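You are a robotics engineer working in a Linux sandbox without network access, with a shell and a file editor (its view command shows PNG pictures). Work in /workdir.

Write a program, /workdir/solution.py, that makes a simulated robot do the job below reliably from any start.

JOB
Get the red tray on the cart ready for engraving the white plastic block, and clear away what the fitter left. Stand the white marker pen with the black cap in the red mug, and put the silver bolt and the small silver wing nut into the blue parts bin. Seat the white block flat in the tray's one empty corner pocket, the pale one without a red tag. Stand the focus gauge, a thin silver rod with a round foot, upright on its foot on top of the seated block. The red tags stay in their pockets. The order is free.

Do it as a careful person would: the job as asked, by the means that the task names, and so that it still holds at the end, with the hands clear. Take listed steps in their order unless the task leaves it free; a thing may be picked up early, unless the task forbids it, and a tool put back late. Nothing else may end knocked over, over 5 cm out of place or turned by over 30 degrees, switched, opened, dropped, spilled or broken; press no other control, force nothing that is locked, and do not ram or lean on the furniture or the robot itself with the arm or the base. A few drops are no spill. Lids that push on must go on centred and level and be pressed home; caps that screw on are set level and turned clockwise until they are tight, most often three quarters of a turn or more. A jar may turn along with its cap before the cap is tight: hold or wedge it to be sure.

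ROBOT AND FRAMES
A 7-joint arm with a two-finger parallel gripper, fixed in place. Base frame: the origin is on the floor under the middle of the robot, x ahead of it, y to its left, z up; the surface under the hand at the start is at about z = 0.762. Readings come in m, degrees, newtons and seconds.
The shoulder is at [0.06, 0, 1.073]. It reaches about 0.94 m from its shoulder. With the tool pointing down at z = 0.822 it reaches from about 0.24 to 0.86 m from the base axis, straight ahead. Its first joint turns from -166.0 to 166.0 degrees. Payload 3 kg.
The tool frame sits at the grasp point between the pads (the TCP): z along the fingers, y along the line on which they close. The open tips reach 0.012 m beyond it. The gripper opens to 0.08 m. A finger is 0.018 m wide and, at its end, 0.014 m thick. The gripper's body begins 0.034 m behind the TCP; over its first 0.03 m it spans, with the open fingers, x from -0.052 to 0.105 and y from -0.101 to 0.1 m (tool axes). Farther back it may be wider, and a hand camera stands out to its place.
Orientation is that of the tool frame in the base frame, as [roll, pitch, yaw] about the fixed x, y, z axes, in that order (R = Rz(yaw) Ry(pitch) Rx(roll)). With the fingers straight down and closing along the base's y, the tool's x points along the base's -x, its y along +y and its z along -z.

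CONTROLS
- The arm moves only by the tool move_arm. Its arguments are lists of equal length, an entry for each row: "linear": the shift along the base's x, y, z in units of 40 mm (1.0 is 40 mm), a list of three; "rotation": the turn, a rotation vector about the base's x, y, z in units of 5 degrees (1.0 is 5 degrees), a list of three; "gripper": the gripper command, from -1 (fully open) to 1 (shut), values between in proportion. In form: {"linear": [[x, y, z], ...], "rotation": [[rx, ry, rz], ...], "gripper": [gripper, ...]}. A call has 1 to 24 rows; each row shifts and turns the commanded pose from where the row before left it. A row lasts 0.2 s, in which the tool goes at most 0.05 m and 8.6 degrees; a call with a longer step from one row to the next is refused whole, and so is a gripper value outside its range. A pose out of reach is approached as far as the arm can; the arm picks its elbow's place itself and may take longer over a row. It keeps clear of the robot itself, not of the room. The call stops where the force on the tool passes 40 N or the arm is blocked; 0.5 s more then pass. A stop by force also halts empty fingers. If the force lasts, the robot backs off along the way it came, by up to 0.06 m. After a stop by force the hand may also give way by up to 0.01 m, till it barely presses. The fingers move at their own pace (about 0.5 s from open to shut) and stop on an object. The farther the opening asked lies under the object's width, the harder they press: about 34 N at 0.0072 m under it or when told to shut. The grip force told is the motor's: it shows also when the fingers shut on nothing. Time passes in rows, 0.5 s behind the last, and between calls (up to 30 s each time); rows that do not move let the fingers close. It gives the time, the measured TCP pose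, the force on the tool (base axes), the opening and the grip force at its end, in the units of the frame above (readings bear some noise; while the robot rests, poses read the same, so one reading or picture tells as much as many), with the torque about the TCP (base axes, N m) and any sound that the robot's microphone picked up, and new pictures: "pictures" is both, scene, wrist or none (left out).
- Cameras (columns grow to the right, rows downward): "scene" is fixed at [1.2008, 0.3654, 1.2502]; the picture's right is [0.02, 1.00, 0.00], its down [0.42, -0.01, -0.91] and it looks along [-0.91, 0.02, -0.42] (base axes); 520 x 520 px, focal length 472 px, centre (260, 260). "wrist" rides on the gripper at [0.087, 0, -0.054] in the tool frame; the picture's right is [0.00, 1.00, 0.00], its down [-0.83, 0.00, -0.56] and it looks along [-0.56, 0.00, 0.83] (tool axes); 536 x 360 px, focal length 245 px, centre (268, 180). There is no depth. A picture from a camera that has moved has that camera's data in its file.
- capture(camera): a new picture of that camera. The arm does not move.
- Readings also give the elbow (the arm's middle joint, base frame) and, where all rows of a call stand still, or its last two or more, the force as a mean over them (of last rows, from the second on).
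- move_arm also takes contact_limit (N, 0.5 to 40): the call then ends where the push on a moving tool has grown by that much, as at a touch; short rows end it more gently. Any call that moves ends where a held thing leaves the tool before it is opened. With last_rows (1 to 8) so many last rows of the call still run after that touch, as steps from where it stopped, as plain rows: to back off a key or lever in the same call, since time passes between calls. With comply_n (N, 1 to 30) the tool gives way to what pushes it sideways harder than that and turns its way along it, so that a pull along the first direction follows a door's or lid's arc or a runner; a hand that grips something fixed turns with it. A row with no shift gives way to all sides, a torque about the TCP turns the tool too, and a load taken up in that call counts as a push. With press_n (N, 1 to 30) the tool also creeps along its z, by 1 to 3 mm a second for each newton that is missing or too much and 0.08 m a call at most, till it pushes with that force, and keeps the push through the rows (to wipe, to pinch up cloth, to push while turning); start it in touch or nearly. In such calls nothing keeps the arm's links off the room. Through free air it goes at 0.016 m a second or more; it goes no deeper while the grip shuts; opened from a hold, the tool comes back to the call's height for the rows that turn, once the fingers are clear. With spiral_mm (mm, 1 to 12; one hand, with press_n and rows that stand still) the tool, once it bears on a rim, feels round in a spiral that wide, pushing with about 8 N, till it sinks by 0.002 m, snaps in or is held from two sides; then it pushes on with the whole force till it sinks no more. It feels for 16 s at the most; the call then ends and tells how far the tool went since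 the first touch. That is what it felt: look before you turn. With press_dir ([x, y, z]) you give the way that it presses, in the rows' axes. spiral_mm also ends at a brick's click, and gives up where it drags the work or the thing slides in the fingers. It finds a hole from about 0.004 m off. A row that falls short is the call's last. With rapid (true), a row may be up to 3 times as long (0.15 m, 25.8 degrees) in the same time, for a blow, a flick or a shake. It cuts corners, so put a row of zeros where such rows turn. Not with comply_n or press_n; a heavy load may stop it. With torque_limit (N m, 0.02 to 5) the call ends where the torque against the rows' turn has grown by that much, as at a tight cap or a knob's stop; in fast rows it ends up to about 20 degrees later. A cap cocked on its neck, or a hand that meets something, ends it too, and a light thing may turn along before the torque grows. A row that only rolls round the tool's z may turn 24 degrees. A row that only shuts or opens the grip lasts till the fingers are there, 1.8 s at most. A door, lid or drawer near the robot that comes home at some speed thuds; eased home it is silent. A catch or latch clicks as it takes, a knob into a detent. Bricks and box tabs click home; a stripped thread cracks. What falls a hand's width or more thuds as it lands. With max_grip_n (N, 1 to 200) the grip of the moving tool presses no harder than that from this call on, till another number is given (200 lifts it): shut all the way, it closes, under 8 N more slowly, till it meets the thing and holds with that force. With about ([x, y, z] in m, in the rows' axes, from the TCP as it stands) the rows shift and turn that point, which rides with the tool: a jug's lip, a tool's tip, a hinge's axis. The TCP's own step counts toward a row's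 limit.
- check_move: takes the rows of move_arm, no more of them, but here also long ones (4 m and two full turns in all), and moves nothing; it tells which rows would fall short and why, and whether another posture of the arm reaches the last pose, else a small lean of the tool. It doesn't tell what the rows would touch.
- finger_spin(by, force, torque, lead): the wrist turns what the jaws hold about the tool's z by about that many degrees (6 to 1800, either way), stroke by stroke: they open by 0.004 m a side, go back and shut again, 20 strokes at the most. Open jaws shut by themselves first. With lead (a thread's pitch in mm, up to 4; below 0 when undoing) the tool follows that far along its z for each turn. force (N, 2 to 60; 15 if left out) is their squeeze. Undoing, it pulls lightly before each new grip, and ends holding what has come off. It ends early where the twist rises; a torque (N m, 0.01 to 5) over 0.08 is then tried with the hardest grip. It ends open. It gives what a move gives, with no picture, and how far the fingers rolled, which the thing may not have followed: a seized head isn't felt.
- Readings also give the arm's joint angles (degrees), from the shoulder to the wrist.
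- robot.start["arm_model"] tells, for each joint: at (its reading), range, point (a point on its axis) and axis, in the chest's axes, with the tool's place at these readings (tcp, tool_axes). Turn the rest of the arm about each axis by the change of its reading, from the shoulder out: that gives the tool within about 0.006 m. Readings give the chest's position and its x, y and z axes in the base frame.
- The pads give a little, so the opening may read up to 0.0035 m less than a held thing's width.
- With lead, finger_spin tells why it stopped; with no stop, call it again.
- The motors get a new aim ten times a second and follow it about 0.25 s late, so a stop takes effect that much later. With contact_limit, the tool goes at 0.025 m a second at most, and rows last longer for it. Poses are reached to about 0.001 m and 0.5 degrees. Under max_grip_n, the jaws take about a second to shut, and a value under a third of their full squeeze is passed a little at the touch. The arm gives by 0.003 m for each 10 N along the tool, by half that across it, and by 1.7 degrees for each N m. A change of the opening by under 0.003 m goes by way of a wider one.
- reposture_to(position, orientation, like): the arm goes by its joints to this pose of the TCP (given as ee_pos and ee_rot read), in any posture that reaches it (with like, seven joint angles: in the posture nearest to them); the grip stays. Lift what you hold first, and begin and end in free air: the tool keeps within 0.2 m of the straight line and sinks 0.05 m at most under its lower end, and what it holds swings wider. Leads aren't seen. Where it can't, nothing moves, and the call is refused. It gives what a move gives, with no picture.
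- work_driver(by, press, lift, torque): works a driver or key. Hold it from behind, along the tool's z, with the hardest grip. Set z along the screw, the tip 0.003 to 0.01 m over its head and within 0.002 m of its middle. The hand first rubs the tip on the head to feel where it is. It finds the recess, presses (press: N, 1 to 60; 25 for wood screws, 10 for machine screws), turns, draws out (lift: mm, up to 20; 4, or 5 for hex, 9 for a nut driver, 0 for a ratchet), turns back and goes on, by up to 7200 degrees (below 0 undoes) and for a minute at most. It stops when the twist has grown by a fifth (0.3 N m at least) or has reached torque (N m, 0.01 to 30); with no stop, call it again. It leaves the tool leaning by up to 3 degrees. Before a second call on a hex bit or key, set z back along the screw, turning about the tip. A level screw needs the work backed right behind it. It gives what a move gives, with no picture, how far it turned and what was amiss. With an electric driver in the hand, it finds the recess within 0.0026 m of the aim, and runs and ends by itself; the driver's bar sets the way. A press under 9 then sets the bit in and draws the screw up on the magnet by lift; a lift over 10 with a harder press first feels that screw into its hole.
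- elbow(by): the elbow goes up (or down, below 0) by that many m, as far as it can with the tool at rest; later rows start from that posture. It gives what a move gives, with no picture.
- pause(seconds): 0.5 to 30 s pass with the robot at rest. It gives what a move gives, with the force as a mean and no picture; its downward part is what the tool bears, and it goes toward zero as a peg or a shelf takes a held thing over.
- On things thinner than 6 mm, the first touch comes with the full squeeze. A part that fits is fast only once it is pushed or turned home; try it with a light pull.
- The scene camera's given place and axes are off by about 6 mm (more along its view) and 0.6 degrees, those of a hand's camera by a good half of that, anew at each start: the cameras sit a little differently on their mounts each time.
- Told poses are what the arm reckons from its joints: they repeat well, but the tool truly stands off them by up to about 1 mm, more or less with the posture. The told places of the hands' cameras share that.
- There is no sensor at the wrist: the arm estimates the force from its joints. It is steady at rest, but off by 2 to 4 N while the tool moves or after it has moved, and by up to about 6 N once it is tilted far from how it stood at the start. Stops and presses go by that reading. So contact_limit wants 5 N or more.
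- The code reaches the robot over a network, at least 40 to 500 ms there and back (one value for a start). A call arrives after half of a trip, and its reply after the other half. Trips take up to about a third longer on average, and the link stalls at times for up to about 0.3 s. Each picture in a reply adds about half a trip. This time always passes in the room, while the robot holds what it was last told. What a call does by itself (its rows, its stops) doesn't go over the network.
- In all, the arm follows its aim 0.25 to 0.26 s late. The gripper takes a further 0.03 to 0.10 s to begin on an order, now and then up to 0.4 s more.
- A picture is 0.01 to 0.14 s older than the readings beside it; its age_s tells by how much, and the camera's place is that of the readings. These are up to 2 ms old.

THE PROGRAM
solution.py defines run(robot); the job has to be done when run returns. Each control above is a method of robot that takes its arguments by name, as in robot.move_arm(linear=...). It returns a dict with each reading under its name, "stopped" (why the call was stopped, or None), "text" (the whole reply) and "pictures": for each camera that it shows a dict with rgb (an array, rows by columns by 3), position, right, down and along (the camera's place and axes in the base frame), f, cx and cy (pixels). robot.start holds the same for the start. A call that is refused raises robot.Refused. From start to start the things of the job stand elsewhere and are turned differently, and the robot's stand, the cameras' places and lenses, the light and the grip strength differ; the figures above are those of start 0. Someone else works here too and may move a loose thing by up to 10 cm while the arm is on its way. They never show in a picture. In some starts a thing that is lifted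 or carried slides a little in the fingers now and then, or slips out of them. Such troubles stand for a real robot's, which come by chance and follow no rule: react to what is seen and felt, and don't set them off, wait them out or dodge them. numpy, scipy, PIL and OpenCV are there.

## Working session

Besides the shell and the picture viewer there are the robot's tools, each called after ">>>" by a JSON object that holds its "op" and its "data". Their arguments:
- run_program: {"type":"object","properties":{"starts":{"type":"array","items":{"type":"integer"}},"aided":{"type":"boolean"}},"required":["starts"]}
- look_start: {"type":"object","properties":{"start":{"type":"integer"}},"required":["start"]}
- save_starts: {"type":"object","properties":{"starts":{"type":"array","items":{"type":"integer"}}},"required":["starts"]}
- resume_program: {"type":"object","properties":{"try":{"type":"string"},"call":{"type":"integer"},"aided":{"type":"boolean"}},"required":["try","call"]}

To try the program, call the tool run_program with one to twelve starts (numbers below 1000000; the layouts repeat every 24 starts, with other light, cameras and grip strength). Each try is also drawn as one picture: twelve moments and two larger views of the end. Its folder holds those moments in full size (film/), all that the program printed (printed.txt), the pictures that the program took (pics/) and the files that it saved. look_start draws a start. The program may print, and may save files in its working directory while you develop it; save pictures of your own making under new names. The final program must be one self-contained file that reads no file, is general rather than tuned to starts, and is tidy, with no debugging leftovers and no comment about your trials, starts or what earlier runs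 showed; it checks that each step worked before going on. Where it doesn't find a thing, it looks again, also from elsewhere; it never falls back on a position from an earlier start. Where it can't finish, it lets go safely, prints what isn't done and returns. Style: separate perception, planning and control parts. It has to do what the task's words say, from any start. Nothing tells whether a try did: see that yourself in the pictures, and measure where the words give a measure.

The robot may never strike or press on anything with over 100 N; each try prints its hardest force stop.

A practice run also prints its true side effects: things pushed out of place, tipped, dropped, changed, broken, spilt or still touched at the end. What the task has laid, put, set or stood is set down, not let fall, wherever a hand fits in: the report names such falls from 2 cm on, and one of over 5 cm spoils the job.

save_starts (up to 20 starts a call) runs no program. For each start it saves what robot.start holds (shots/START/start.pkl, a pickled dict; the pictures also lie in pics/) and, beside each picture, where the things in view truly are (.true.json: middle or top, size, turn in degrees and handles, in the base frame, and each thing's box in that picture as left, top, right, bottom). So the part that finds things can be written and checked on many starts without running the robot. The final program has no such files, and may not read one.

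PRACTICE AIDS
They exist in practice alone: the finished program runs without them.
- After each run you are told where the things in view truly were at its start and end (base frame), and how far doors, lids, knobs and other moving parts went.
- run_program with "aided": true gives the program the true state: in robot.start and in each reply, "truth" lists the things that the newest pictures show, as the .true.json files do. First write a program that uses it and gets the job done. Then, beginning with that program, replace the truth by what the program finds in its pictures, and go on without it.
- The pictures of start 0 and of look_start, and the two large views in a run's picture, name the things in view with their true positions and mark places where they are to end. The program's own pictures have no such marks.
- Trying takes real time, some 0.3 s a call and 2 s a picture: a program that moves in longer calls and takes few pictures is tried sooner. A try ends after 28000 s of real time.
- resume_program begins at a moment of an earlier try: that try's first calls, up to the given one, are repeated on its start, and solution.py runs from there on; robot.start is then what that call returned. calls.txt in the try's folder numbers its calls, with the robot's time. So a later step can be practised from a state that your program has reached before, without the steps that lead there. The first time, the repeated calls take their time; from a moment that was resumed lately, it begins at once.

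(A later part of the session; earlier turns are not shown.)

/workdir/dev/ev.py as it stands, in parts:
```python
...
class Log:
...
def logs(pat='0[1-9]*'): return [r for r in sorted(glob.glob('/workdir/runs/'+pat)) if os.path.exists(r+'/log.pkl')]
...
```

```bash
cd /workdir/dev; export OMP_NUM_THREADS=1 OPENBLAS_NUM_THREADS=1; sh build.sh final; sed -n 1,177p src/1a_shapes.py | grep -n -i -A16 "def pen\|pen=" | head -60; cat > pen_data.py <<'E'
from ev import *
D=[]
for r in logs('0*'):
    try: L=Log(r)
    except Exception as e: continue
    for e in L.events:
        if e['kind']=='hand' and e['name'] in e['truth']:
            D.append(dict(run=L.name,name=e['name'],pic=L.pics[e['idx'][0]],mount=(L.mount.p,L.mount.R),prior=e['prior'],truth=e['truth'][e['name']]))
pickle.dump(D,open('/tmp/hand.pkl','wb')); print(len(D))
E
timeout 550 python pen_data.py; sed -n 1,150p src/1b_view.py
```

```text
ok 1824
149:def pen_shape():
150-    plug, cap, end = -0.062 * X, 0.018 * X, PEN_LENGTH / 2 * X
151-    shape = Shape(0.004).rod(-end, cap, 0.0083).rod(cap, end, PEN_RADIUS)
152-    shape.ring(plug, X, 0.0083, on="side").ring(cap, X, PEN_RADIUS, on="side")
153-    shape.ring(-end, -X, 0.0078).ring(end, X, 0.0075)
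154-    return shape.rod(0.95 * plug, 0.6 * cap, 0.005, PALE).rod(1.4 * cap, 0.95 * end, 0.0055, DARK)
155-
156-
157-def bolt_shape():
158-    head, neck, tip = -0.029 * X, -0.0225 * X, 0.029 * X
159-    shape = Shape(0.003, "metal").rod(neck, tip, 0.0048).rod(head, neck, 0.009)
160-    shape.ring(head, -X, 0.0088).ring(neck, X, 0.009).ring(tip, X, 0.0045)
161-    shape.line(neck, tip, METAL).rod(head, neck, 0.0065, METAL)
162-    return shape.rod(0.6 * neck, tip, 0.009, BARE).line(1.2 * tip, 1.5 * tip, BARE)
163-
164-
165-def nut_shape():
--
177:              gauge=gauge_shape(), pen=pen_shape(), bolt=bolt_shape(), nut=nut_shape())
159


def ramp(values, low, high):
    return np.clip((values - low) / (high - low), 0, 1)


def blur(image, sigma):
    if np.iscomplexobj(image):
        return blur(image.real, sigma) + 1j * blur(image.imag, sigma)
    return cv2.GaussianBlur(image, (0, 0), sigma)


def disc(radius):
    return cv2.getStructuringElement(cv2.MORPH_ELLIPSE, (2 * radius + 1,) * 2)


def sample(image, pixels):
    """An image's values between its pixels. Pixels are complex numbers: column + i row."""
    return map_coordinates(image, [pixels.imag, pixels.real], order=1, mode="nearest")


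def edge_field(channels):
    """Squared gradients in units of the grain, as complex numbers: so an edge has no sign."""
    smooth = blur(channels, 0.7)
    gradient = cv2.Sobel(smooth, -1, 1, 0) + 1j * cv2.Sobel(smooth, -1, 0, 1)
    field = np.atleast_3d(gradient ** 2).mean(2)
    return field / (7 * np.quantile(abs(field), 0.4) + 30)


class View:
    """One picture, its camera, and the maps that shapes are matched against."""

    def __init__(self, picture, mount=LEVEL, covers=()):
        axes = np.column_stack([picture["right"], picture["down"], picture["along"]])
        self.told = Pose(picture["position"], Rotation.from_matrix(axes).as_matrix())
        self.pose = self.told @ mount
        self.focal, self.centre = picture["f"], picture["cx"] - 0.5 + 1j * (picture["cy"] - 0.5)
        self.edges, self.colours = self._analyse(np.asarray(picture["rgb"], np.float32))
        self.maps = {}

        # How far each pixel sees: not at all on the rim, nor on the solids that the covers' points outline.
        self.depth = np.pad(np.full(np.subtract(self.colours.shape[:2], 4), 9, np.float32), 2, constant_values=-9)
        for points in covers:
            pixels = self.pixels(self.pose.local(points))
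            corners = np.column_stack([pixels.real, pixels.imag]).round().astype(np.int32)
            cv2.fillConvexPoly(self.depth, cv2.convexHull(corners), -9)

    def _analyse(self, rgb):
        """Edge fields of three kinds, and a map for each of the colours."""
        red, green, blue = smooth = blur(rgb, 0.6).transpose(2, 0, 1)
        redness = ramp((red - np.maximum(green, blue)) / (red + 10), 0.30, 0.55)
        blueness = ramp((blue - red) / (blue + 10), 0.15, 0.40)
        light, plain = smooth.max(0), 1 - np.maximum(redness, blueness)
        per_metre = self.focal / (self.pose.p[2] - CART_Z)

        def ground(image, reach):
            return cv2.medianBlur(image.astype(np.uint8), 2 * int(np.clip(reach * per_metre, 4, 50)) + 1)

        # Metal is greyer than a coloured ground, once the tray's thin gaps are wiped out.
        # It mirrors a grey or blue ground, and shows there by its contrast, in light and in shadow.
        grey = 255 * (smooth.min(0) + 6) / (light + 12)
        grey = cv2.morphologyEx(grey, cv2.MORPH_OPEN, disc(int(np.clip(0.0011 * per_metre, 1, 3))))
        tones = 16 * np.sqrt(rgb)
        contrast = blur(abs(blur(tones, 0.6) - ground(tones, 0.013)).max(2), 1.0) / (1 + 0.9 * blueness)
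        contrast *= 1 - np.maximum(redness, ground(255 * redness, 0.013) / 255)
        metal = np.maximum(ramp(grey - ground(grey, 0.022), 12, 45), ramp(contrast, 4, 14))
        mirrored = np.maximum(cv2.erode(ramp(grey, 120, 170), disc(2)), cv2.dilate(blueness, disc(2)))

        edges = dict(any=edge_field(rgb), red=edge_field(rgb[..., 0] - rgb[..., 1:].mean(2)))
        edges["metal"] = edge_field(tones) * (mirrored + 0.02) + edge_field(grey) * (1 - mirrored)
        dark, pale = ramp(light, 120, 60) * plain, ramp(light, 60, 110) * plain
        return edges, (255 * np.dstack([redness, blueness, dark, pale, plain, metal, 1 - metal])).astype(np.uint8)

    def shade(self, points):
        """Puts out of sight what lies behind a surface that is given by close-set points."""
        seen, nearest = self.pose.local(points), np.full_like(self.depth, 9)
        np.minimum.at(nearest.reshape(-1), self.index(seen), np.maximum(seen[:, 2], 0) + 0.015)
        self.depth = np.minimum(self.depth, cv2.erode(nearest, disc(2)))

    def pixels(self, points):
        """Where points in the camera's frame show in the picture."""
        return (points[..., 0] + 1j * points[..., 1]) * (self.focal / np.maximum(points[..., 2], 0.005)) + self.centre

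    def index(self, points):
        """The same as indices into a flattened map; points outside the picture fall on its rim."""
        pixels, (rows, columns) = self.pixels(points), self.depth.shape
        return (np.clip(pixels.imag + 0.5, 0, rows - 1).astype(np.int32) * columns
                + np.clip(pixels.real + 0.5, 0, columns - 1).astype(np.int32))

    def locate(self, points):
        """For points in the camera's frame: their indices, and whether they are in sight."""
        at = self.index(points)
        return at, points[..., 2] < self.depth.take(at)

    def faces(self, points, margin):
        """Which points lie in the field of view, or within a margin of it."""
        x, y, z = self.pose.local(points).T
        half = z * self.centre / self.focal
        return np.maximum(abs(x) - half.real, abs(y) - half.imag) < margin

    def _ridges(self, kind):
        strength, across = abs(self.edges[kind]), np.exp(0.5j * np.angle(self.edges[kind]))
        grid = np.add.outer(1j * np.arange(strength.shape[0]), np.arange(strength.shape[1]))
        crest = (strength >= sample(strength, grid + across)) & (strength > sample(strength, grid - across))
        return (crest * (self.depth > 0) * self.edges[kind] / (strength + 1)).astype(np.complex64)

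    def blurred(self, kind, miss, points):
        """Edge and colour maps that forgive a miss of so many metres at points in the camera's frame."""
        sigma = 2 ** int(np.clip(np.log2(1.4 * miss * self.focal / max(np.median(points[:, 2]), 0.05)), 0, 4))
        if kind not in self.maps:
            self.maps = {kind: self._ridges(kind)}
        if (kind, sigma) not in self.maps:
            near = blur(self.maps[kind], sigma) * sigma * 2.5
            self.maps[kind, sigma] = near / np.maximum(abs(near), 1), blur(self.colours, sigma / 2)
        return self.maps[kind, sigma]

    def find_edges(self, shape, pose, span):
        """Seeks each edge point's edge across itself: gives pixels, normals and which were found."""
        points, normals, weights = (part[0] for part in trace(shape.edges, pose.R[None], pose.p[None]))
        pixels, steps = self.pixels(points), np.arange(-span - 0.25, span + 0.3, 0.25)
        across = sample(self.edges[shape.edge_kind], pixels[:, None] + steps * normals[:, None])
        across *= normals[:, None].conj() ** 2
        strength = np.where(across.real > 0.6 * abs(across), across.real, 0)
        middle = strength[:, 1:-1]
        peaks = (middle >= strength[:, :-2]) & (middle > strength[:, 2:]) & (middle > 1)
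        best = (peaks * middle ** 0.25 * np.exp(-(steps[1:-1] / span) ** 2)).argmax(1) + 1
        around = np.clip(best[:, None] + np.arange(-3, 4), 0, len(steps) - 1)
        crest = np.take_along_axis(strength, around, 1)
        crest = crest - crest.min(1, keepdims=True) + 1e-9
        shift = (steps[around] * crest).sum(1) / crest.sum(1)
        return pixels + shift * normals, normals, (weights > 0.2) & self.locate(points)[1] & peaks.any(1)


def soft_mean(values, weights):
    """A geometric mean along the last axis: it is high only if all the values that count are."""
    return np.exp(np.average(np.log(values + 0.02), -1, weights + 1e-9)) - 0.02


def groups(labels):
    """A matrix that sums up the values that have the same label."""
    return (labels[:, None] == np.unique(labels)).astype(np.float32)


def rate(shape, views, R, p, miss, every=1):
    """For many poses of a shape: how well what is in sight of it matches, and the share in sight.

    The edges of each direction and each of the colours have to match. A miss of so many metres is
    forgiven. Near views count for more than far ones.
    """
    by_direction, by_colour = groups(abs(shape.edges[::every, 1]).argmax(1)), groups(shape.colours)
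```

```bash
cd /workdir/dev; md5sum ../solution.py; wc -l src/*; cat src/1b_view.py
```

```text
24b534a8d3305d71d61c541f20b41513  ../solution.py
  208 src/0_head.py
  177 src/1a_shapes.py
  326 src/1b_view.py
  177 src/1c_scene.py
  448 src/2_plan.py
  139 src/3_control.py
  349 src/4_job.py
 1824 total


def ramp(values, low, high):
    return np.clip((values - low) / (high - low), 0, 1)


def blur(image, sigma):
    if np.iscomplexobj(image):
        return blur(image.real, sigma) + 1j * blur(image.imag, sigma)
    return cv2.GaussianBlur(image, (0, 0), sigma)


def disc(radius):
    return cv2.getStructuringElement(cv2.MORPH_ELLIPSE, (2 * radius + 1,) * 2)


def sample(image, pixels):
    """An image's values between its pixels. Pixels are complex numbers: column + i row."""
    return map_coordinates(image, [pixels.imag, pixels.real], order=1, mode="nearest")


def edge_field(channels):
    """Squared gradients in units of the grain, as complex numbers: so an edge has no sign."""
    smooth = blur(channels, 0.7)
    gradient = cv2.Sobel(smooth, -1, 1, 0) + 1j * cv2.Sobel(smooth, -1, 0, 1)
    field = np.atleast_3d(gradient ** 2).mean(2)
    return field / (7 * np.quantile(abs(field), 0.4) + 30)


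class View:
    """One picture, its camera, and the maps that shapes are matched against."""

    def __init__(self, picture, mount=LEVEL, covers=()):
        axes = np.column_stack([picture["right"], picture["down"], picture["along"]])
        self.told = Pose(picture["position"], Rotation.from_matrix(axes).as_matrix())
        self.pose = self.told @ mount
        self.focal, self.centre = picture["f"], picture["cx"] - 0.5 + 1j * (picture["cy"] - 0.5)
        self.edges, self.colours = self._analyse(np.asarray(picture["rgb"], np.float32))
        self.maps = {}

        # How far each pixel sees: not at all on the rim, nor on the solids that the covers' points outline.
        self.depth = np.pad(np.full(np.subtract(self.colours.shape[:2], 4), 9, np.float32), 2, constant_values=-9)
        for points in covers:
            pixels = self.pixels(self.pose.local(points))
            corners = np.column_stack([pixels.real, pixels.imag]).round().astype(np.int32)
            cv2.fillConvexPoly(self.depth, cv2.convexHull(corners), -9)

    def _analyse(self, rgb):
        """Edge fields of three kinds, and a map for each of the colours."""
        red, green, blue = smooth = blur(rgb, 0.6).transpose(2, 0, 1)
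        redness = ramp((red - np.maximum(green, blue)) / (red + 10), 0.30, 0.55)
        blueness = ramp((blue - red) / (blue + 10), 0.15, 0.40)
        light, plain = smooth.max(0), 1 - np.maximum(redness, blueness)
        per_metre = self.focal / (self.pose.p[2] - CART_Z)

        def ground(image, reach):
            return cv2.medianBlur(image.astype(np.uint8), 2 * int(np.clip(reach * per_metre, 4, 50)) + 1)

        # Metal is greyer than a coloured ground, once the tray's thin gaps are wiped out.
        # It mirrors a grey or blue ground, and shows there by its contrast, in light and in shadow.
        grey = 255 * (smooth.min(0) + 6) / (light + 12)
        grey = cv2.morphologyEx(grey, cv2.MORPH_OPEN, disc(int(np.clip(0.0011 * per_metre, 1, 3))))
        tones = 16 * np.sqrt(rgb)
        contrast = blur(abs(blur(tones, 0.6) - ground(tones, 0.013)).max(2), 1.0) / (1 + 0.9 * blueness)
        contrast *= 1 - np.maximum(redness, ground(255 * redness, 0.013) / 255)
        metal = np.maximum(ramp(grey - ground(grey, 0.022), 12, 45), ramp(contrast, 4, 14))
        mirrored = np.maximum(cv2.erode(ramp(grey, 120, 170), disc(2)), cv2.dilate(blueness, disc(2)))

        edges = dict(any=edge_field(rgb), red=edge_field(rgb[..., 0] - rgb[..., 1:].mean(2)))
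        edges["metal"] = edge_field(tones) * (mirrored + 0.02) + edge_field(grey) * (1 - mirrored)
        dark, pale = ramp(light, 120, 60) * plain, ramp(light, 60, 110) * plain
        return edges, (255 * np.dstack([redness, blueness, dark, pale, plain, metal, 1 - metal])).astype(np.uint8)

    def shade(self, points):
        """Puts out of sight what lies behind a surface that is given by close-set points."""
        seen, nearest = self.pose.local(points), np.full_like(self.depth, 9)
        np.minimum.at(nearest.reshape(-1), self.index(seen), np.maximum(seen[:, 2], 0) + 0.015)
        self.depth = np.minimum(self.depth, cv2.erode(nearest, disc(2)))

    def pixels(self, points):
        """Where points in the camera's frame show in the picture."""
        return (points[..., 0] + 1j * points[..., 1]) * (self.focal / np.maximum(points[..., 2], 0.005)) + self.centre

    def index(self, points):
        """The same as indices into a flattened map; points outside the picture fall on its rim."""
        pixels, (rows, columns) = self.pixels(points), self.depth.shape
        return (np.clip(pixels.imag + 0.5, 0, rows - 1).astype(np.int32) * columns
                + np.clip(pixels.real + 0.5, 0, columns - 1).astype(np.int32))

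    def locate(self, points):
        """For points in the camera's frame: their indices, and whether they are in sight."""
        at = self.index(points)
        return at, points[..., 2] < self.depth.take(at)

    def faces(self, points, margin):
        """Which points lie in the field of view, or within a margin of it."""
        x, y, z = self.pose.local(points).T
        half = z * self.centre / self.focal
        return np.maximum(abs(x) - half.real, abs(y) - half.imag) < margin

    def _ridges(self, kind):
        strength, across = abs(self.edges[kind]), np.exp(0.5j * np.angle(self.edges[kind]))
        grid = np.add.outer(1j * np.arange(strength.shape[0]), np.arange(strength.shape[1]))
        crest = (strength >= sample(strength, grid + across)) & (strength > sample(strength, grid - across))
        return (crest * (self.depth > 0) * self.edges[kind] / (strength + 1)).astype(np.complex64)

    def blurred(self, kind, miss, points):
        """Edge and colour maps that forgive a miss of so many metres at points in the camera's frame."""
        sigma = 2 ** int(np.clip(np.log2(1.4 * miss * self.focal / max(np.median(points[:, 2]), 0.05)), 0, 4))
        if kind not in self.maps:
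            self.maps = {kind: self._ridges(kind)}
        if (kind, sigma) not in self.maps:
            near = blur(self.maps[kind], sigma) * sigma * 2.5
            self.maps[kind, sigma] = near / np.maximum(abs(near), 1), blur(self.colours, sigma / 2)
        return self.maps[kind, sigma]

    def find_edges(self, shape, pose, span):
        """Seeks each edge point's edge across itself: gives pixels, normals and which were found."""
        points, normals, weights = (part[0] for part in trace(shape.edges, pose.R[None], pose.p[None]))
        pixels, steps = self.pixels(points), np.arange(-span - 0.25, span + 0.3, 0.25)
        across = sample(self.edges[shape.edge_kind], pixels[:, None] + steps * normals[:, None])
        across *= normals[:, None].conj() ** 2
        strength = np.where(across.real > 0.6 * abs(across), across.real, 0)
        middle = strength[:, 1:-1]
        peaks = (middle >= strength[:, :-2]) & (middle > strength[:, 2:]) & (middle > 1)
        best = (peaks * middle ** 0.25 * np.exp(-(steps[1:-1] / span) ** 2)).argmax(1) + 1
        around = np.clip(best[:, None] + np.arange(-3, 4), 0, len(steps) - 1)
        crest = np.take_along_axis(strength, around, 1)
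        crest = crest - crest.min(1, keepdims=True) + 1e-9
        shift = (steps[around] * crest).sum(1) / crest.sum(1)
        return pixels + shift * normals, normals, (weights > 0.2) & self.locate(points)[1] & peaks.any(1)


def soft_mean(values, weights):
    """A geometric mean along the last axis: it is high only if all the values that count are."""
    return np.exp(np.average(np.log(values + 0.02), -1, weights + 1e-9)) - 0.02


def groups(labels):
    """A matrix that sums up the values that have the same label."""
    return (labels[:, None] == np.unique(labels)).astype(np.float32)


def rate(shape, views, R, p, miss, every=1):
    """For many poses of a shape: how well what is in sight of it matches, and the share in sight.

    The edges of each direction and each of the colours have to match. A miss of so many metres is
    forgiven. Near views count for more than far ones.
    """
    by_direction, by_colour = groups(abs(shape.edges[::every, 1]).argmax(1)), groups(shape.colours)
    matched, edges_seen = np.zeros((2, len(p), by_direction.shape[1]))
    coloured, spots_seen = np.zeros((2, len(p), by_colour.shape[1]))
    share = np.zeros(len(p))
    for view in views:
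        rows = np.flatnonzero(view.faces(p, shape.size))
        if not len(rows):
            continue
        R_seen, p_seen = (view.pose.R.T @ R[rows]).astype(np.float32), view.pose.local(p[rows]).astype(np.float32)
        nearness = np.minimum(0.09 / (p_seen ** 2).sum(1), 2)[:, None]
        edges, colours = view.blurred(shape.edge_kind, miss, p_seen)

        points, normals, weights = trace(shape.edges[::every], R_seen, p_seen)
        at, in_sight = view.locate(points)
        seen = weights * in_sight
        share[rows] = np.maximum(share[rows], seen.sum(1) / (weights.sum(1) + 1e-9))
        seen *= nearness
        matched[rows] += (np.maximum((edges.take(at) * normals.conj() ** 2).real, 0) * seen) @ by_direction
        edges_seen[rows] += seen @ by_direction

        points, _, weights = trace(shape.spots, R_seen, p_seen)
        at, in_sight = view.locate(points)
        seen = weights * in_sight * nearness
        coloured[rows] += (colours.take(at * colours.shape[2] + shape.colours) * seen) @ by_colour / 255
        spots_seen[rows] += seen @ by_colour
    colour = ((coloured + 0.05) / (spots_seen + 0.1)).prod(1) ** (1 / min(by_colour.shape[1], 1.5))
    return soft_mean(matched / (edges_seen + 0.1), edges_seen) * (0.15 + 0.85 * colour), share


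def merit(match, share):
    return match * (0.3 + 0.7 * share)


def nudge(values):
    return Pose(values[:3], Rotation.from_rotvec(values[3:6], degrees=True).as_matrix())


def fit(shape, views, seen_from, spread, spans):
    """The values, of about the given spread, for which seen_from(view, values) lays a shape on its edges."""
    x, probes = np.zeros(len(spread)), np.vstack([np.zeros(len(spread)), 0.01 * np.eye(len(spread))])
    for span in np.repeat(spans, 2):
        misses = []
        for view in views:
            poses = [seen_from(view, values) for values in (x + probes) * spread]
            edges, normals, found = view.find_edges(shape, poses[0], span)
            points = trace(shape.edges, np.array([pose.R for pose in poses]), np.array([pose.p for pose in poses]))[0]
            misses.append(((view.pixels(points) - edges) * normals.conj()).real[:, found] / (0.4 * span))
        misses = np.hstack(misses)
        slopes, step = (misses[1:] - misses[0]) / 0.01, np.zeros(len(x))
        for _ in range(4):
            weighted = slopes / (1 + (misses[0] + step @ slopes) ** 2)
            step = -np.linalg.solve(weighted @ slopes.T + np.eye(len(x)), weighted @ misses[0] + x)
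        x += step
    return x * spread


def refine(shape, views, pose, frame, spread, spans=(2.5, 1.5)):
    """The pose, shifted along and turned about the axes of a frame till it fits the views."""
    def moved(values):
        return frame @ nudge(values) @ frame.inverse() @ pose
    return moved(fit(shape, views, lambda view, values: view.pose.inverse() @ moved(values), np.array(spread), spans))


def narrow_down(shape, views, place, grid, steps):
    """The best few poses: rates place(values) on a grid, then on ever finer ones round the best."""
    def merits_of(values, miss, every):
        return np.concatenate([merit(*rate(shape, views, *place(part), miss, every))
                               for part in np.array_split(values, len(values) // (400 * every) + 1)])

    steps = np.array(steps, float)
    merits = merits_of(grid, 0.5 * steps[0], every=3)
    apart, moves = 1.6 * steps, np.array(list(product((-1, 0, 1), repeat=len(steps))))
    for keep in (60, 25, 10, 4):
        best = []
        for i in np.argsort(-merits)[:30 * keep]:
            if len(best) < keep and not (abs(grid[best] - grid[i]) < apart).all(1).any():
                best.append(i)
        if keep == 4:
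            return [Pose(p, R) for R, p in zip(*place(grid[best]))]
        steps = steps / 2
        grid = (grid[best, None] + moves * steps).reshape(-1, len(steps))
        merits = merits_of(grid, 0.6 * steps[0], every=1)


@dataclass
class Sighting:
    pose: Pose
    match: float
    share: float

    @property
    def score(self):
        return merit(self.match, self.share)


def sighting(name, views, pose):
    """How well a pose holds up in each of the views: a true thing shows in all that can see it."""
    matches, shares = np.hstack([rate(SHAPES[name], [view], pose.R[None], pose.p[None], SEARCH_STEPS[name][0] / 8)
                                 for view in views])
    weights = (shares / [view.pose.distance(pose) for view in views]) ** 2
    return Sighting(pose, soft_mean(matches, weights), np.sort(shares)[-2:].mean())


SEARCH_STEPS = dict(tray=(0.03, 7.5), plate=(0.016, 7.5), bin=(0.02, 10), mug=(0.014, 30), block=(0.009, 15),
                    gauge=(0.006, 15), pen=(0.009, 9), bolt=(0.006, 12), nut=(0.005, 20))
HALF_TURN_ALIKE = ("tray", "plate", "block", "nut")
MAIN_COLOURS = dict(block=PALE, pen=PALE, gauge=METAL, bolt=METAL, nut=METAL)

# How far a fit may shift and turn a thing: on its floor, propped up on something, and between the pads.
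SLIDING = (0.003, 0.003, 1e-5, 1e-3, 1e-3, 5)
PROPPED = (0.003, 0.003, 0.003, 5, 5, 5)
PIVOTING = (0.0015, 0.0005, 0.002, 0.3, 2, 0.3)
WIDE_SPANS = (4, 2.5, 1.5)


def hinted(name, views, points):
    """Which of the points show enough of a thing's main colour to be worth a closer search."""
    if name not in MAIN_COLOURS:
        return np.ones(len(points), bool)
    hints, looks = np.zeros((2, len(points)))
    for view in views:
        seen = view.pose.local(points)
        at, in_sight = view.locate(seen)
        colours = view.blurred(SHAPES[name].edge_kind, SEARCH_STEPS[name][0], seen)[1]
        hints += colours[..., MAIN_COLOURS[name]].take(at) * in_sight / 255
        looks += in_sight
    return hints > 0.12 * looks


def search(name, views, centre, radius, floor, rest):
    """The best few sightings of a thing in one way of resting, within a radius. floor(points) gives heights."""
    shape, (step, turn_step) = SHAPES[name], SEARCH_STEPS[name]

    def place(values):
        R = turn(Z, values[:, 2])
        return R @ rest.R, np.column_stack([values[:, :2], floor(values)]) + R @ rest.p

    ticks = np.arange(-radius, radius + step / 2, step)
    places = np.array([(x, y, 0) for x in ticks for y in ticks if np.hypot(x, y) <= radius]) + centre * (1, 1, 0)
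    places = places[hinted(name, views, places + np.outer(floor(places) + rest.p[2], Z))]
    if not views or not len(places):
        return []
    yaws = np.arange(0, 180 if name in HALF_TURN_ALIKE and abs(rest.R[2, 2]) > 0.99 else 360, turn_step)
    grid = (places[:, None] + np.outer(yaws, Z)).reshape(-1, 3)
    return [sighting(name, views, refine(shape, views, pose, Pose(pose.p), SLIDING))
            for pose in narrow_down(shape, views, place, grid, (step, step, turn_step))]


def find_in_hand(name, view, tool, in_tool):
    """Where a held thing is now, in the tool frame: it may have slid out a little, and pivoted between the pads."""
    def place(values):
        R = turn(Y, values[:, 1])
        return tool.R @ R @ in_tool.R, tool.apply(R @ in_tool.p + np.outer(values[:, 0], Z))

    def slide_and_pivot(found):
        moved = tool.inverse() @ found.pose @ in_tool.inverse()
        return np.array([moved.p[2], np.degrees(np.arcsin(moved.R[0, 2]))])

    def likelihood(found):
        return found.score / (1 + np.sum((slide_and_pivot(found) / (0.02, 25)) ** 2))

    shape, grid = SHAPES[name], np.array(list(product(np.arange(-0.004, 0.013, 0.002), range(-36, 37, 3))))
    found = [sighting(name, [view], refine(shape, [view], pose, tool, PIVOTING, WIDE_SPANS))
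             for pose in [tool @ in_tool] + narrow_down(shape, [view], place, grid, (0.002, 3))]
    change = slide_and_pivot(max(found, key=likelihood))
    slide, pivot = change * (abs(change) > (0.002, 2.5))
    return Pose(slide * Z, turn(Y, pivot)) @ in_tool


def calibrate(views, tray, pocket):
    """How the wrist camera truly sits on its mount, and the tray's pose, from several views of the tray."""
    def seen_from(view, values):
        return (view.told @ nudge(values[:6])).inverse() @ tray @ nudge(values[6:])

    spread = np.array([0.004] * 3 + [0.5] * 3 + [0.01, 0.01, 1e-4, 0.01, 0.01, 2])
    values = fit(tray_shape(pocket), views, seen_from, spread, (9, 5, 2.5, 1.5))
    return nudge(values[:6]), tray @ nudge(values[6:])
```

```bash
cd /workdir/dev; cat src/4_job.py
```

```text
# ======================================================================================
# The job
# ======================================================================================


@contextmanager
def reporting():
    """Prints what went wrong in a step, and lets the work go on after it."""
    try:
        yield
    except Trouble as trouble:
        print(trouble)


class Scout:
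    """Takes the wrist camera round the cart and keeps the scene up to date."""

    # Heights of the tool over the cart for looking at a thing. All are above the tallest thing.
    HEIGHTS = dict(tray=0.21, plate=0.23, bin=0.30, mug=0.23)
    CLOSE_HEIGHT, SURVEY_HEIGHT, LOAD_HEIGHT = 0.165, 0.33, 0.07
    SEARCH_RADIUS = 0.13

    def __init__(self, pilot):
        self.pilot, self.arm, self.planner = pilot, pilot.arm, pilot.planner
        self.scene, self.kinematics = self.planner.scene, self.planner.kinematics
        self.mount = LEVEL
        self.surveyed = {}

    def view(self, picture, load=None):
        """A picture from the wrist, without what the fingers and a load cover."""
        tool, opening = self.arm.pose, self.arm.opening
        covers = [tool.apply(solid.surface(1)) for solid in finger_solids(opening) + knuckles(opening)]
        if load:
            covers += [(tool @ load.in_tool).apply(solid.surface(0.01)) for solid in SOLIDS[load.name]]
        return View(picture, self.mount, covers)

    def look(self):
        return self.view(self.arm.picture("wrist"), self.arm.load)

    def views_of(self, name, point, sides=3):
        """Pictures of a place from several sides."""
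        higher, aside = (self.LOAD_HEIGHT, 0.08) if self.arm.load else (0.0, 0.0)
        height, views = self.HEIGHTS.get(name, self.CLOSE_HEIGHT) + higher, []
        self.pilot.rise(self.CLOSE_HEIGHT + higher)
        for tool in islice(self.planner.viewpoints(name, point, height, aside, self.arm.pose), 4 * sides):
            if len(views) < sides and self.pilot.reaches(tool):
                with reporting():
                    self.pilot.travel(tool)
                    views.append(self.look())
        return views

    def overview(self, azimuth):
        """Pictures from high up, looking down on the cart to either side of an azimuth."""
        side, views = np.sign(self.kinematics.azimuth(self.arm.pose.p) - azimuth) or 1, []
        for towards, radius in zip(azimuth + side * np.linspace(44, -44, 5), cycle((0.52, 0.40))):
            place = self.kinematics.point_at(towards, radius, CART_Z + self.SURVEY_HEIGHT)
            with reporting():
                self.pilot.travel(Pose(place, hand_turn(towards, 25)))
                views.append(self.look())
        return views

    def measure_tray(self, point, earlier=()):
        """Looks at the tray round a point from all sides, which also calibrates the camera."""
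        views = self.views_of("tray", point, 4)
        found = self.scene.sightings("tray", views, point, 0.2)
        if not found or found[0].score < self.scene.SURE["tray"]:
            raise Trouble("the tray was not found")
        self.mount = self.scene.note_tray([*views, *earlier], found[0].pose)
        return views

    def survey(self):
        """Finds the tray, and takes the pictures in which all the other things are first sought."""
        scene, ahead = self.scene, self.kinematics.point_at(0, 0.3, CART_Z)
        guess = scene.sightings("tray", [View(self.arm.picture("scene"))], ahead, 0.9)[0].pose.p
        overviews = self.overview(self.kinematics.azimuth(guess))
        for point in [guess] + [found.pose.p for found in scene.sightings("tray", overviews, ahead, 0.9)[:2]]:
            with reporting():
                tray_views = self.measure_tray(point, overviews)
                break
        tray = scene.pose_of("tray")
        middle = self.kinematics.point_at(self.kinematics.azimuth(tray.p), 0.45, CART_Z)
        self.surveyed = dict.fromkeys(("bin", "mug", "block", "gauge"), (overviews, middle, 0.5))
        self.surveyed["plate"] = (overviews + tray_views, middle, 0.7)
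        self.surveyed.update(dict.fromkeys(("pen", "bolt", "nut"), (tray_views, tray.p, 0.24)))

    def inspect(self, name, point):
        """Seeks a thing round a point in close views. What shows unclearly or off to the side is looked at anew."""
        for least in (0.7, 0.85, 1.0):
            found = self.scene.best_sighting(name, self.views_of(name, point), point, self.SEARCH_RADIUS)
            belief = self.scene.belief(name, found) if found else 0
            if belief < least:
                break
            if belief >= 1 and np.hypot(*(found.pose.p - point)[:2]) < 0.05:
                self.scene.note(name, found.pose)
                return True
            point = found.pose.p
        return False

    def search_cart(self, name, first):
        """Seeks a thing all over the cart, beginning near a point."""
        azimuth = self.kinematics.azimuth(self.scene.pose_of("tray").p)
        places = [self.kinematics.point_at(azimuth + offset, radius, CART_Z)
                  for radius, step in ((0.36, 30), (0.55, 20), (0.74, 15)) for offset in range(-60, 46, step)]
        if not any(self.inspect(name, point) for point in sorted(places, key=lambda p: np.linalg.norm(p - first))):
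            self.scene.things.pop(name, None)

    def update(self, *needed):
        """Looks for the things in doubt, and for needed ones that are missing.

        With a load in the hand, a long search for a thing that is not needed is put off.
        """
        scene = self.scene
        if "tray" in scene.leads:
            self.measure_tray(scene.leads.pop("tray")[0])
        for name in scene.SURE:
            if name in self.surveyed:
                found = scene.sightings(name, *self.surveyed.pop(name))
                scene.leads[name] = distinct([one.pose.p for one in found], 0.05)
            if name in scene.leads or (name in needed and name not in scene.things):
                leads = scene.leads.setdefault(name, [])
                if not any(self.inspect(name, point) for point in leads):
                    if self.arm.load and name not in needed:
                        continue
                    self.search_cart(name, leads[0] if leads else self.arm.pose.p)
                del scene.leads[name]

    def confirm(self, view, names):
        """Checks the known poses of things against a picture. Gives those that are now in doubt."""
        moved = [name for name in names if name in self.scene.things and self.scene.seems_moved(name, view)]
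        for name in moved:
            self.scene.doubt(name)
        return moved


class Handler:
    """Picks things up and sets them down, with a look before each approach."""

    TALL_THINGS = ("bin", "mug", "gauge")
    LOW, LIFT = 0.05, 0.05
    PATIENCE = 3

    def __init__(self, scout):
        self.scout, self.pilot, self.arm = scout, scout.pilot, scout.arm
        self.planner, self.scene = scout.planner, scout.scene
        self.unmoved = {}
        self.misses = dict.fromkeys(HOMES, 0)
        self.fallen = set()
        self.bin_pushed = False

    def choose_grasp(self, name):
        """An errand that gets the thing nearer its home, and the grasp for it."""
        for errand in self.planner.errands(name, self.arm.pose):
            for grasp, place in self.planner.carries(errand, self.arm.pose):
                if self.pilot.reachable(grasp) and self.pilot.reachable(place):
                    return errand, grasp
        return None, None

    def choose_place(self, errand):
        for place in islice(self.planner.ranked(errand.places(self.arm.load, self.scene), self.arm.pose), 8):
            if self.pilot.reachable(place):
                return place
        raise Trouble(f"there is no clear way to set the {errand.name} down")

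    def check(self, view, names):
        """Breaks off if a thing seems to have moved, unless a close look has just found it where it was."""
        scene = self.scene
        names = [name for name in names if name in scene.things
                 and not (name in self.unmoved and self.unmoved[name].distance(scene.things[name]) < 0.004)]
        moved = self.scout.confirm(view, names)
        self.unmoved.update({name: scene.things[name] for name in moved})
        if moved:
            raise Setback(f"the {' and the '.join(moved)} may have been moved")

    def pick(self, grasp):
        arm, name = self.arm, grasp.load.name
        arm.set_opening(grasp.opening)
        self.pilot.travel(grasp.lookout)
        self.check(self.scout.look(), {name, *self.TALL_THINGS})
        arm.follow([grasp.tool.raised(self.LOW)])
        self.check(self.scout.look(), [name])
        arm.follow([grasp.tool.raised(0.025)])
        arm.follow([grasp.tool], arm.SLOW, feel=arm.TOUCH)
        self.unmoved.clear()
        if arm.pose.distance(grasp.tool) < 0.004:
            arm.set_opening(0)
        if abs(arm.opening - grasp.load.width) > 0.0045 or arm.command < 1:
            self.planner.failed.append(grasp.tool)
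            self.misses[name] += 1
            self.scene.doubt(name)
            arm.set_opening(grasp.opening)
            raise Setback(f"the fingers missed the {name}")
        arm.load = Load(name, arm.pose.inverse() @ grasp.tool @ grasp.load.in_tool, arm.opening)
        del self.scene.things[name]
        self.misses[name] = 0
        self.fallen.discard(name)
        arm.follow([arm.pose.raised(self.LIFT)], arm.GENTLE)

    def approach(self, errand, place):
        """Brings the load over its place, and checks there both the place and how the load sits in the hand."""
        arm, load = self.arm, self.arm.load
        self.pilot.travel(place.lookout)
        picture = arm.picture("wrist")
        if errand.target != "bin":
            load.in_tool = find_in_hand(load.name, self.scout.view(picture), arm.pose, load.in_tool)
        self.check(self.scout.view(picture, load), {errand.target, *self.TALL_THINGS})
        place = self.choose_place(errand)
        if arm.pose.angle(place.tool) > 10:
            self.pilot.travel(place.above)
        arm.follow([place.above], arm.GENTLE)
        return place

    def release(self, opening):
        """Lets go, and expects the thing where it was held."""
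        arm, load = self.arm, self.arm.load
        self.scene.things[load.name] = arm.pose @ load.in_tool
        self.scene.doubt(load.name)
        self.unmoved.clear()
        arm.set_opening(opening)
        arm.follow([arm.pose.raised(0.04)], arm.GENTLE)

    def put(self, errand):
        """Sets the load down: onto a floor that it feels, or as low over it as the hand can go."""
        arm = self.arm
        for _ in range(4):
            place = self.choose_place(errand)
            try:
                place = self.approach(errand, place)
                end = place.tool if errand.target == "bin" else self.planner.lowest(place)
                if not arm.follow([place.tool.raised(0.015)], arm.SLOW, feel=arm.TOUCH):
                    arm.follow([end], arm.CREEP, feel=arm.TOUCH)
                if arm.pose.p[2] - place.tool.p[2] < 0.01:
                    return self.release(place.opening)
                self.scene.doubt(errand.target)
                print(f"the {errand.name} met something on its way down")
            except Setback as setback:
                print(setback)
            self.planner.failed.append(place.tool)
            self.scout.update(errand.target)
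        raise Setback(f"the {errand.name} could not be set down")

    def put_back(self, grasp):
        """Frees the hand safely: the load goes back to where it was taken, or else straight down."""
        arm = self.arm
        self.planner.failed.append(grasp.tool)
        with reporting():
            self.pilot.travel(grasp.tool.raised(self.LIFT))
        with reporting():
            arm.follow([arm.pose.raised(grasp.tool.p[2] - 0.005 - arm.pose.p[2])], arm.SLOW, feel=arm.TOUCH)
        self.release(grasp.opening)

    def make_room(self, name):
        """Frees a thing beside which the hand does not fit, and tells whether there was a way to try.

        It sweeps the thing off the plate's side, or pushes the bin a little away from it, but that only once.
        """
        arm, planner = self.arm, self.planner
        options = chain(planner.sweeps(name, arm.pose), () if self.bin_pushed else planner.bin_pushes(name, arm.pose))
        for option in islice(options, 12):
            end = Pose(option.push) @ option.tool
            if self.pilot.reaches(option.above, option.tool, end):
                break
        else:
            return False
        arm.set_opening(option.opening)
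        self.pilot.travel(option.above)
        self.scene.doubt(option.load.name)
        self.scene.doubt(name)
        planner.failed.append(option.tool)
        if not arm.follow([option.tool], arm.SLOW, feel=arm.TOUCH):
            self.bin_pushed |= option.load.name == "bin"
            arm.set_opening(0)
            with reporting():
                arm.follow([end], arm.SLOW, feel=arm.PUSH)
            arm.set_opening(option.opening)
        arm.follow([arm.pose.raised(option.hover)], arm.GENTLE)
        return True

    def carry_home(self, name):
        """One attempt. It ends with an empty hand, and with a lead to the thing wherever it is."""
        errand, grasp = self.choose_grasp(name)
        if (grasp is None or self.misses[name] >= self.PATIENCE) and self.make_room(name):
            self.misses[name] = 0
            return
        if grasp is None:
            raise Trouble(f"there is no clear way to take the {name} where it is")
        try:
            try:
                self.pick(grasp)
                self.put(errand)
            finally:
                if self.arm.load:
                    self.put_back(grasp)
        except Slipped as slip:
            self.fallen.add(name)
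            self.arm.set_opening(MAX_OPENING / 2)
            way_back = (grasp.tool.p - self.arm.pose.p) * (1, 1, 0)
            below = np.append(self.arm.pose.p[:2], CART_Z)
            backs = np.minimum((0.07, 0.2), np.linalg.norm(way_back))
            self.scene.leads[name] = [below + back * unit(way_back) for back in backs]
            self.scene.doubt("gauge")
            raise Setback(slip) from None


class Job:
    """Brings each thing home in turn. What is in the way of one may be gone in the next round."""

    ROUNDS, ATTEMPTS = 3, 8
    STEPS = dict(bolt="the bolt in the bin", nut="the wing nut in the bin", pen="the pen in the mug",
                 block="the block in the pocket", gauge="the gauge on the block")

    def __init__(self, robot):
        self.scene = Scene()
        self.pilot = Pilot(Arm(robot), Planner(Kinematics(robot.start), self.scene))
        self.scout = Scout(self.pilot)
        self.handler = Handler(self.scout)

    def bring_home(self, name):
        """Tries till the thing has been seen at its home."""
        scene = self.scene
        for attempt in count():
            try:
                self.scout.update(name, HOMES[name])
                if scene.is_home(name) or attempt >= self.ATTEMPTS or (name == "gauge" and not scene.is_home("block")):
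                    return
                self.handler.carry_home(name)
                if scene.is_home("gauge"):
                    scene.doubt("gauge")
            except Setback as setback:
                print(setback)
                if attempt >= self.ATTEMPTS:
                    return

    def run(self):
        with reporting():
            self.scout.survey()
            for _, name in product(range(self.ROUNDS), self.STEPS):
                with reporting():
                    self.bring_home(name)
            self.pilot.rise(Scout.CLOSE_HEIGHT)
        left = [step for name, step in self.STEPS.items() if not self.scene.is_home(name)]
        left += [f"setting down the {name}, which fell into its place"
                 for name in self.handler.fallen if self.scene.is_home(name)]
        print("Not done: " + "; ".join(left) if left else "All done.")


def run(robot):
    Job(robot).run()
```

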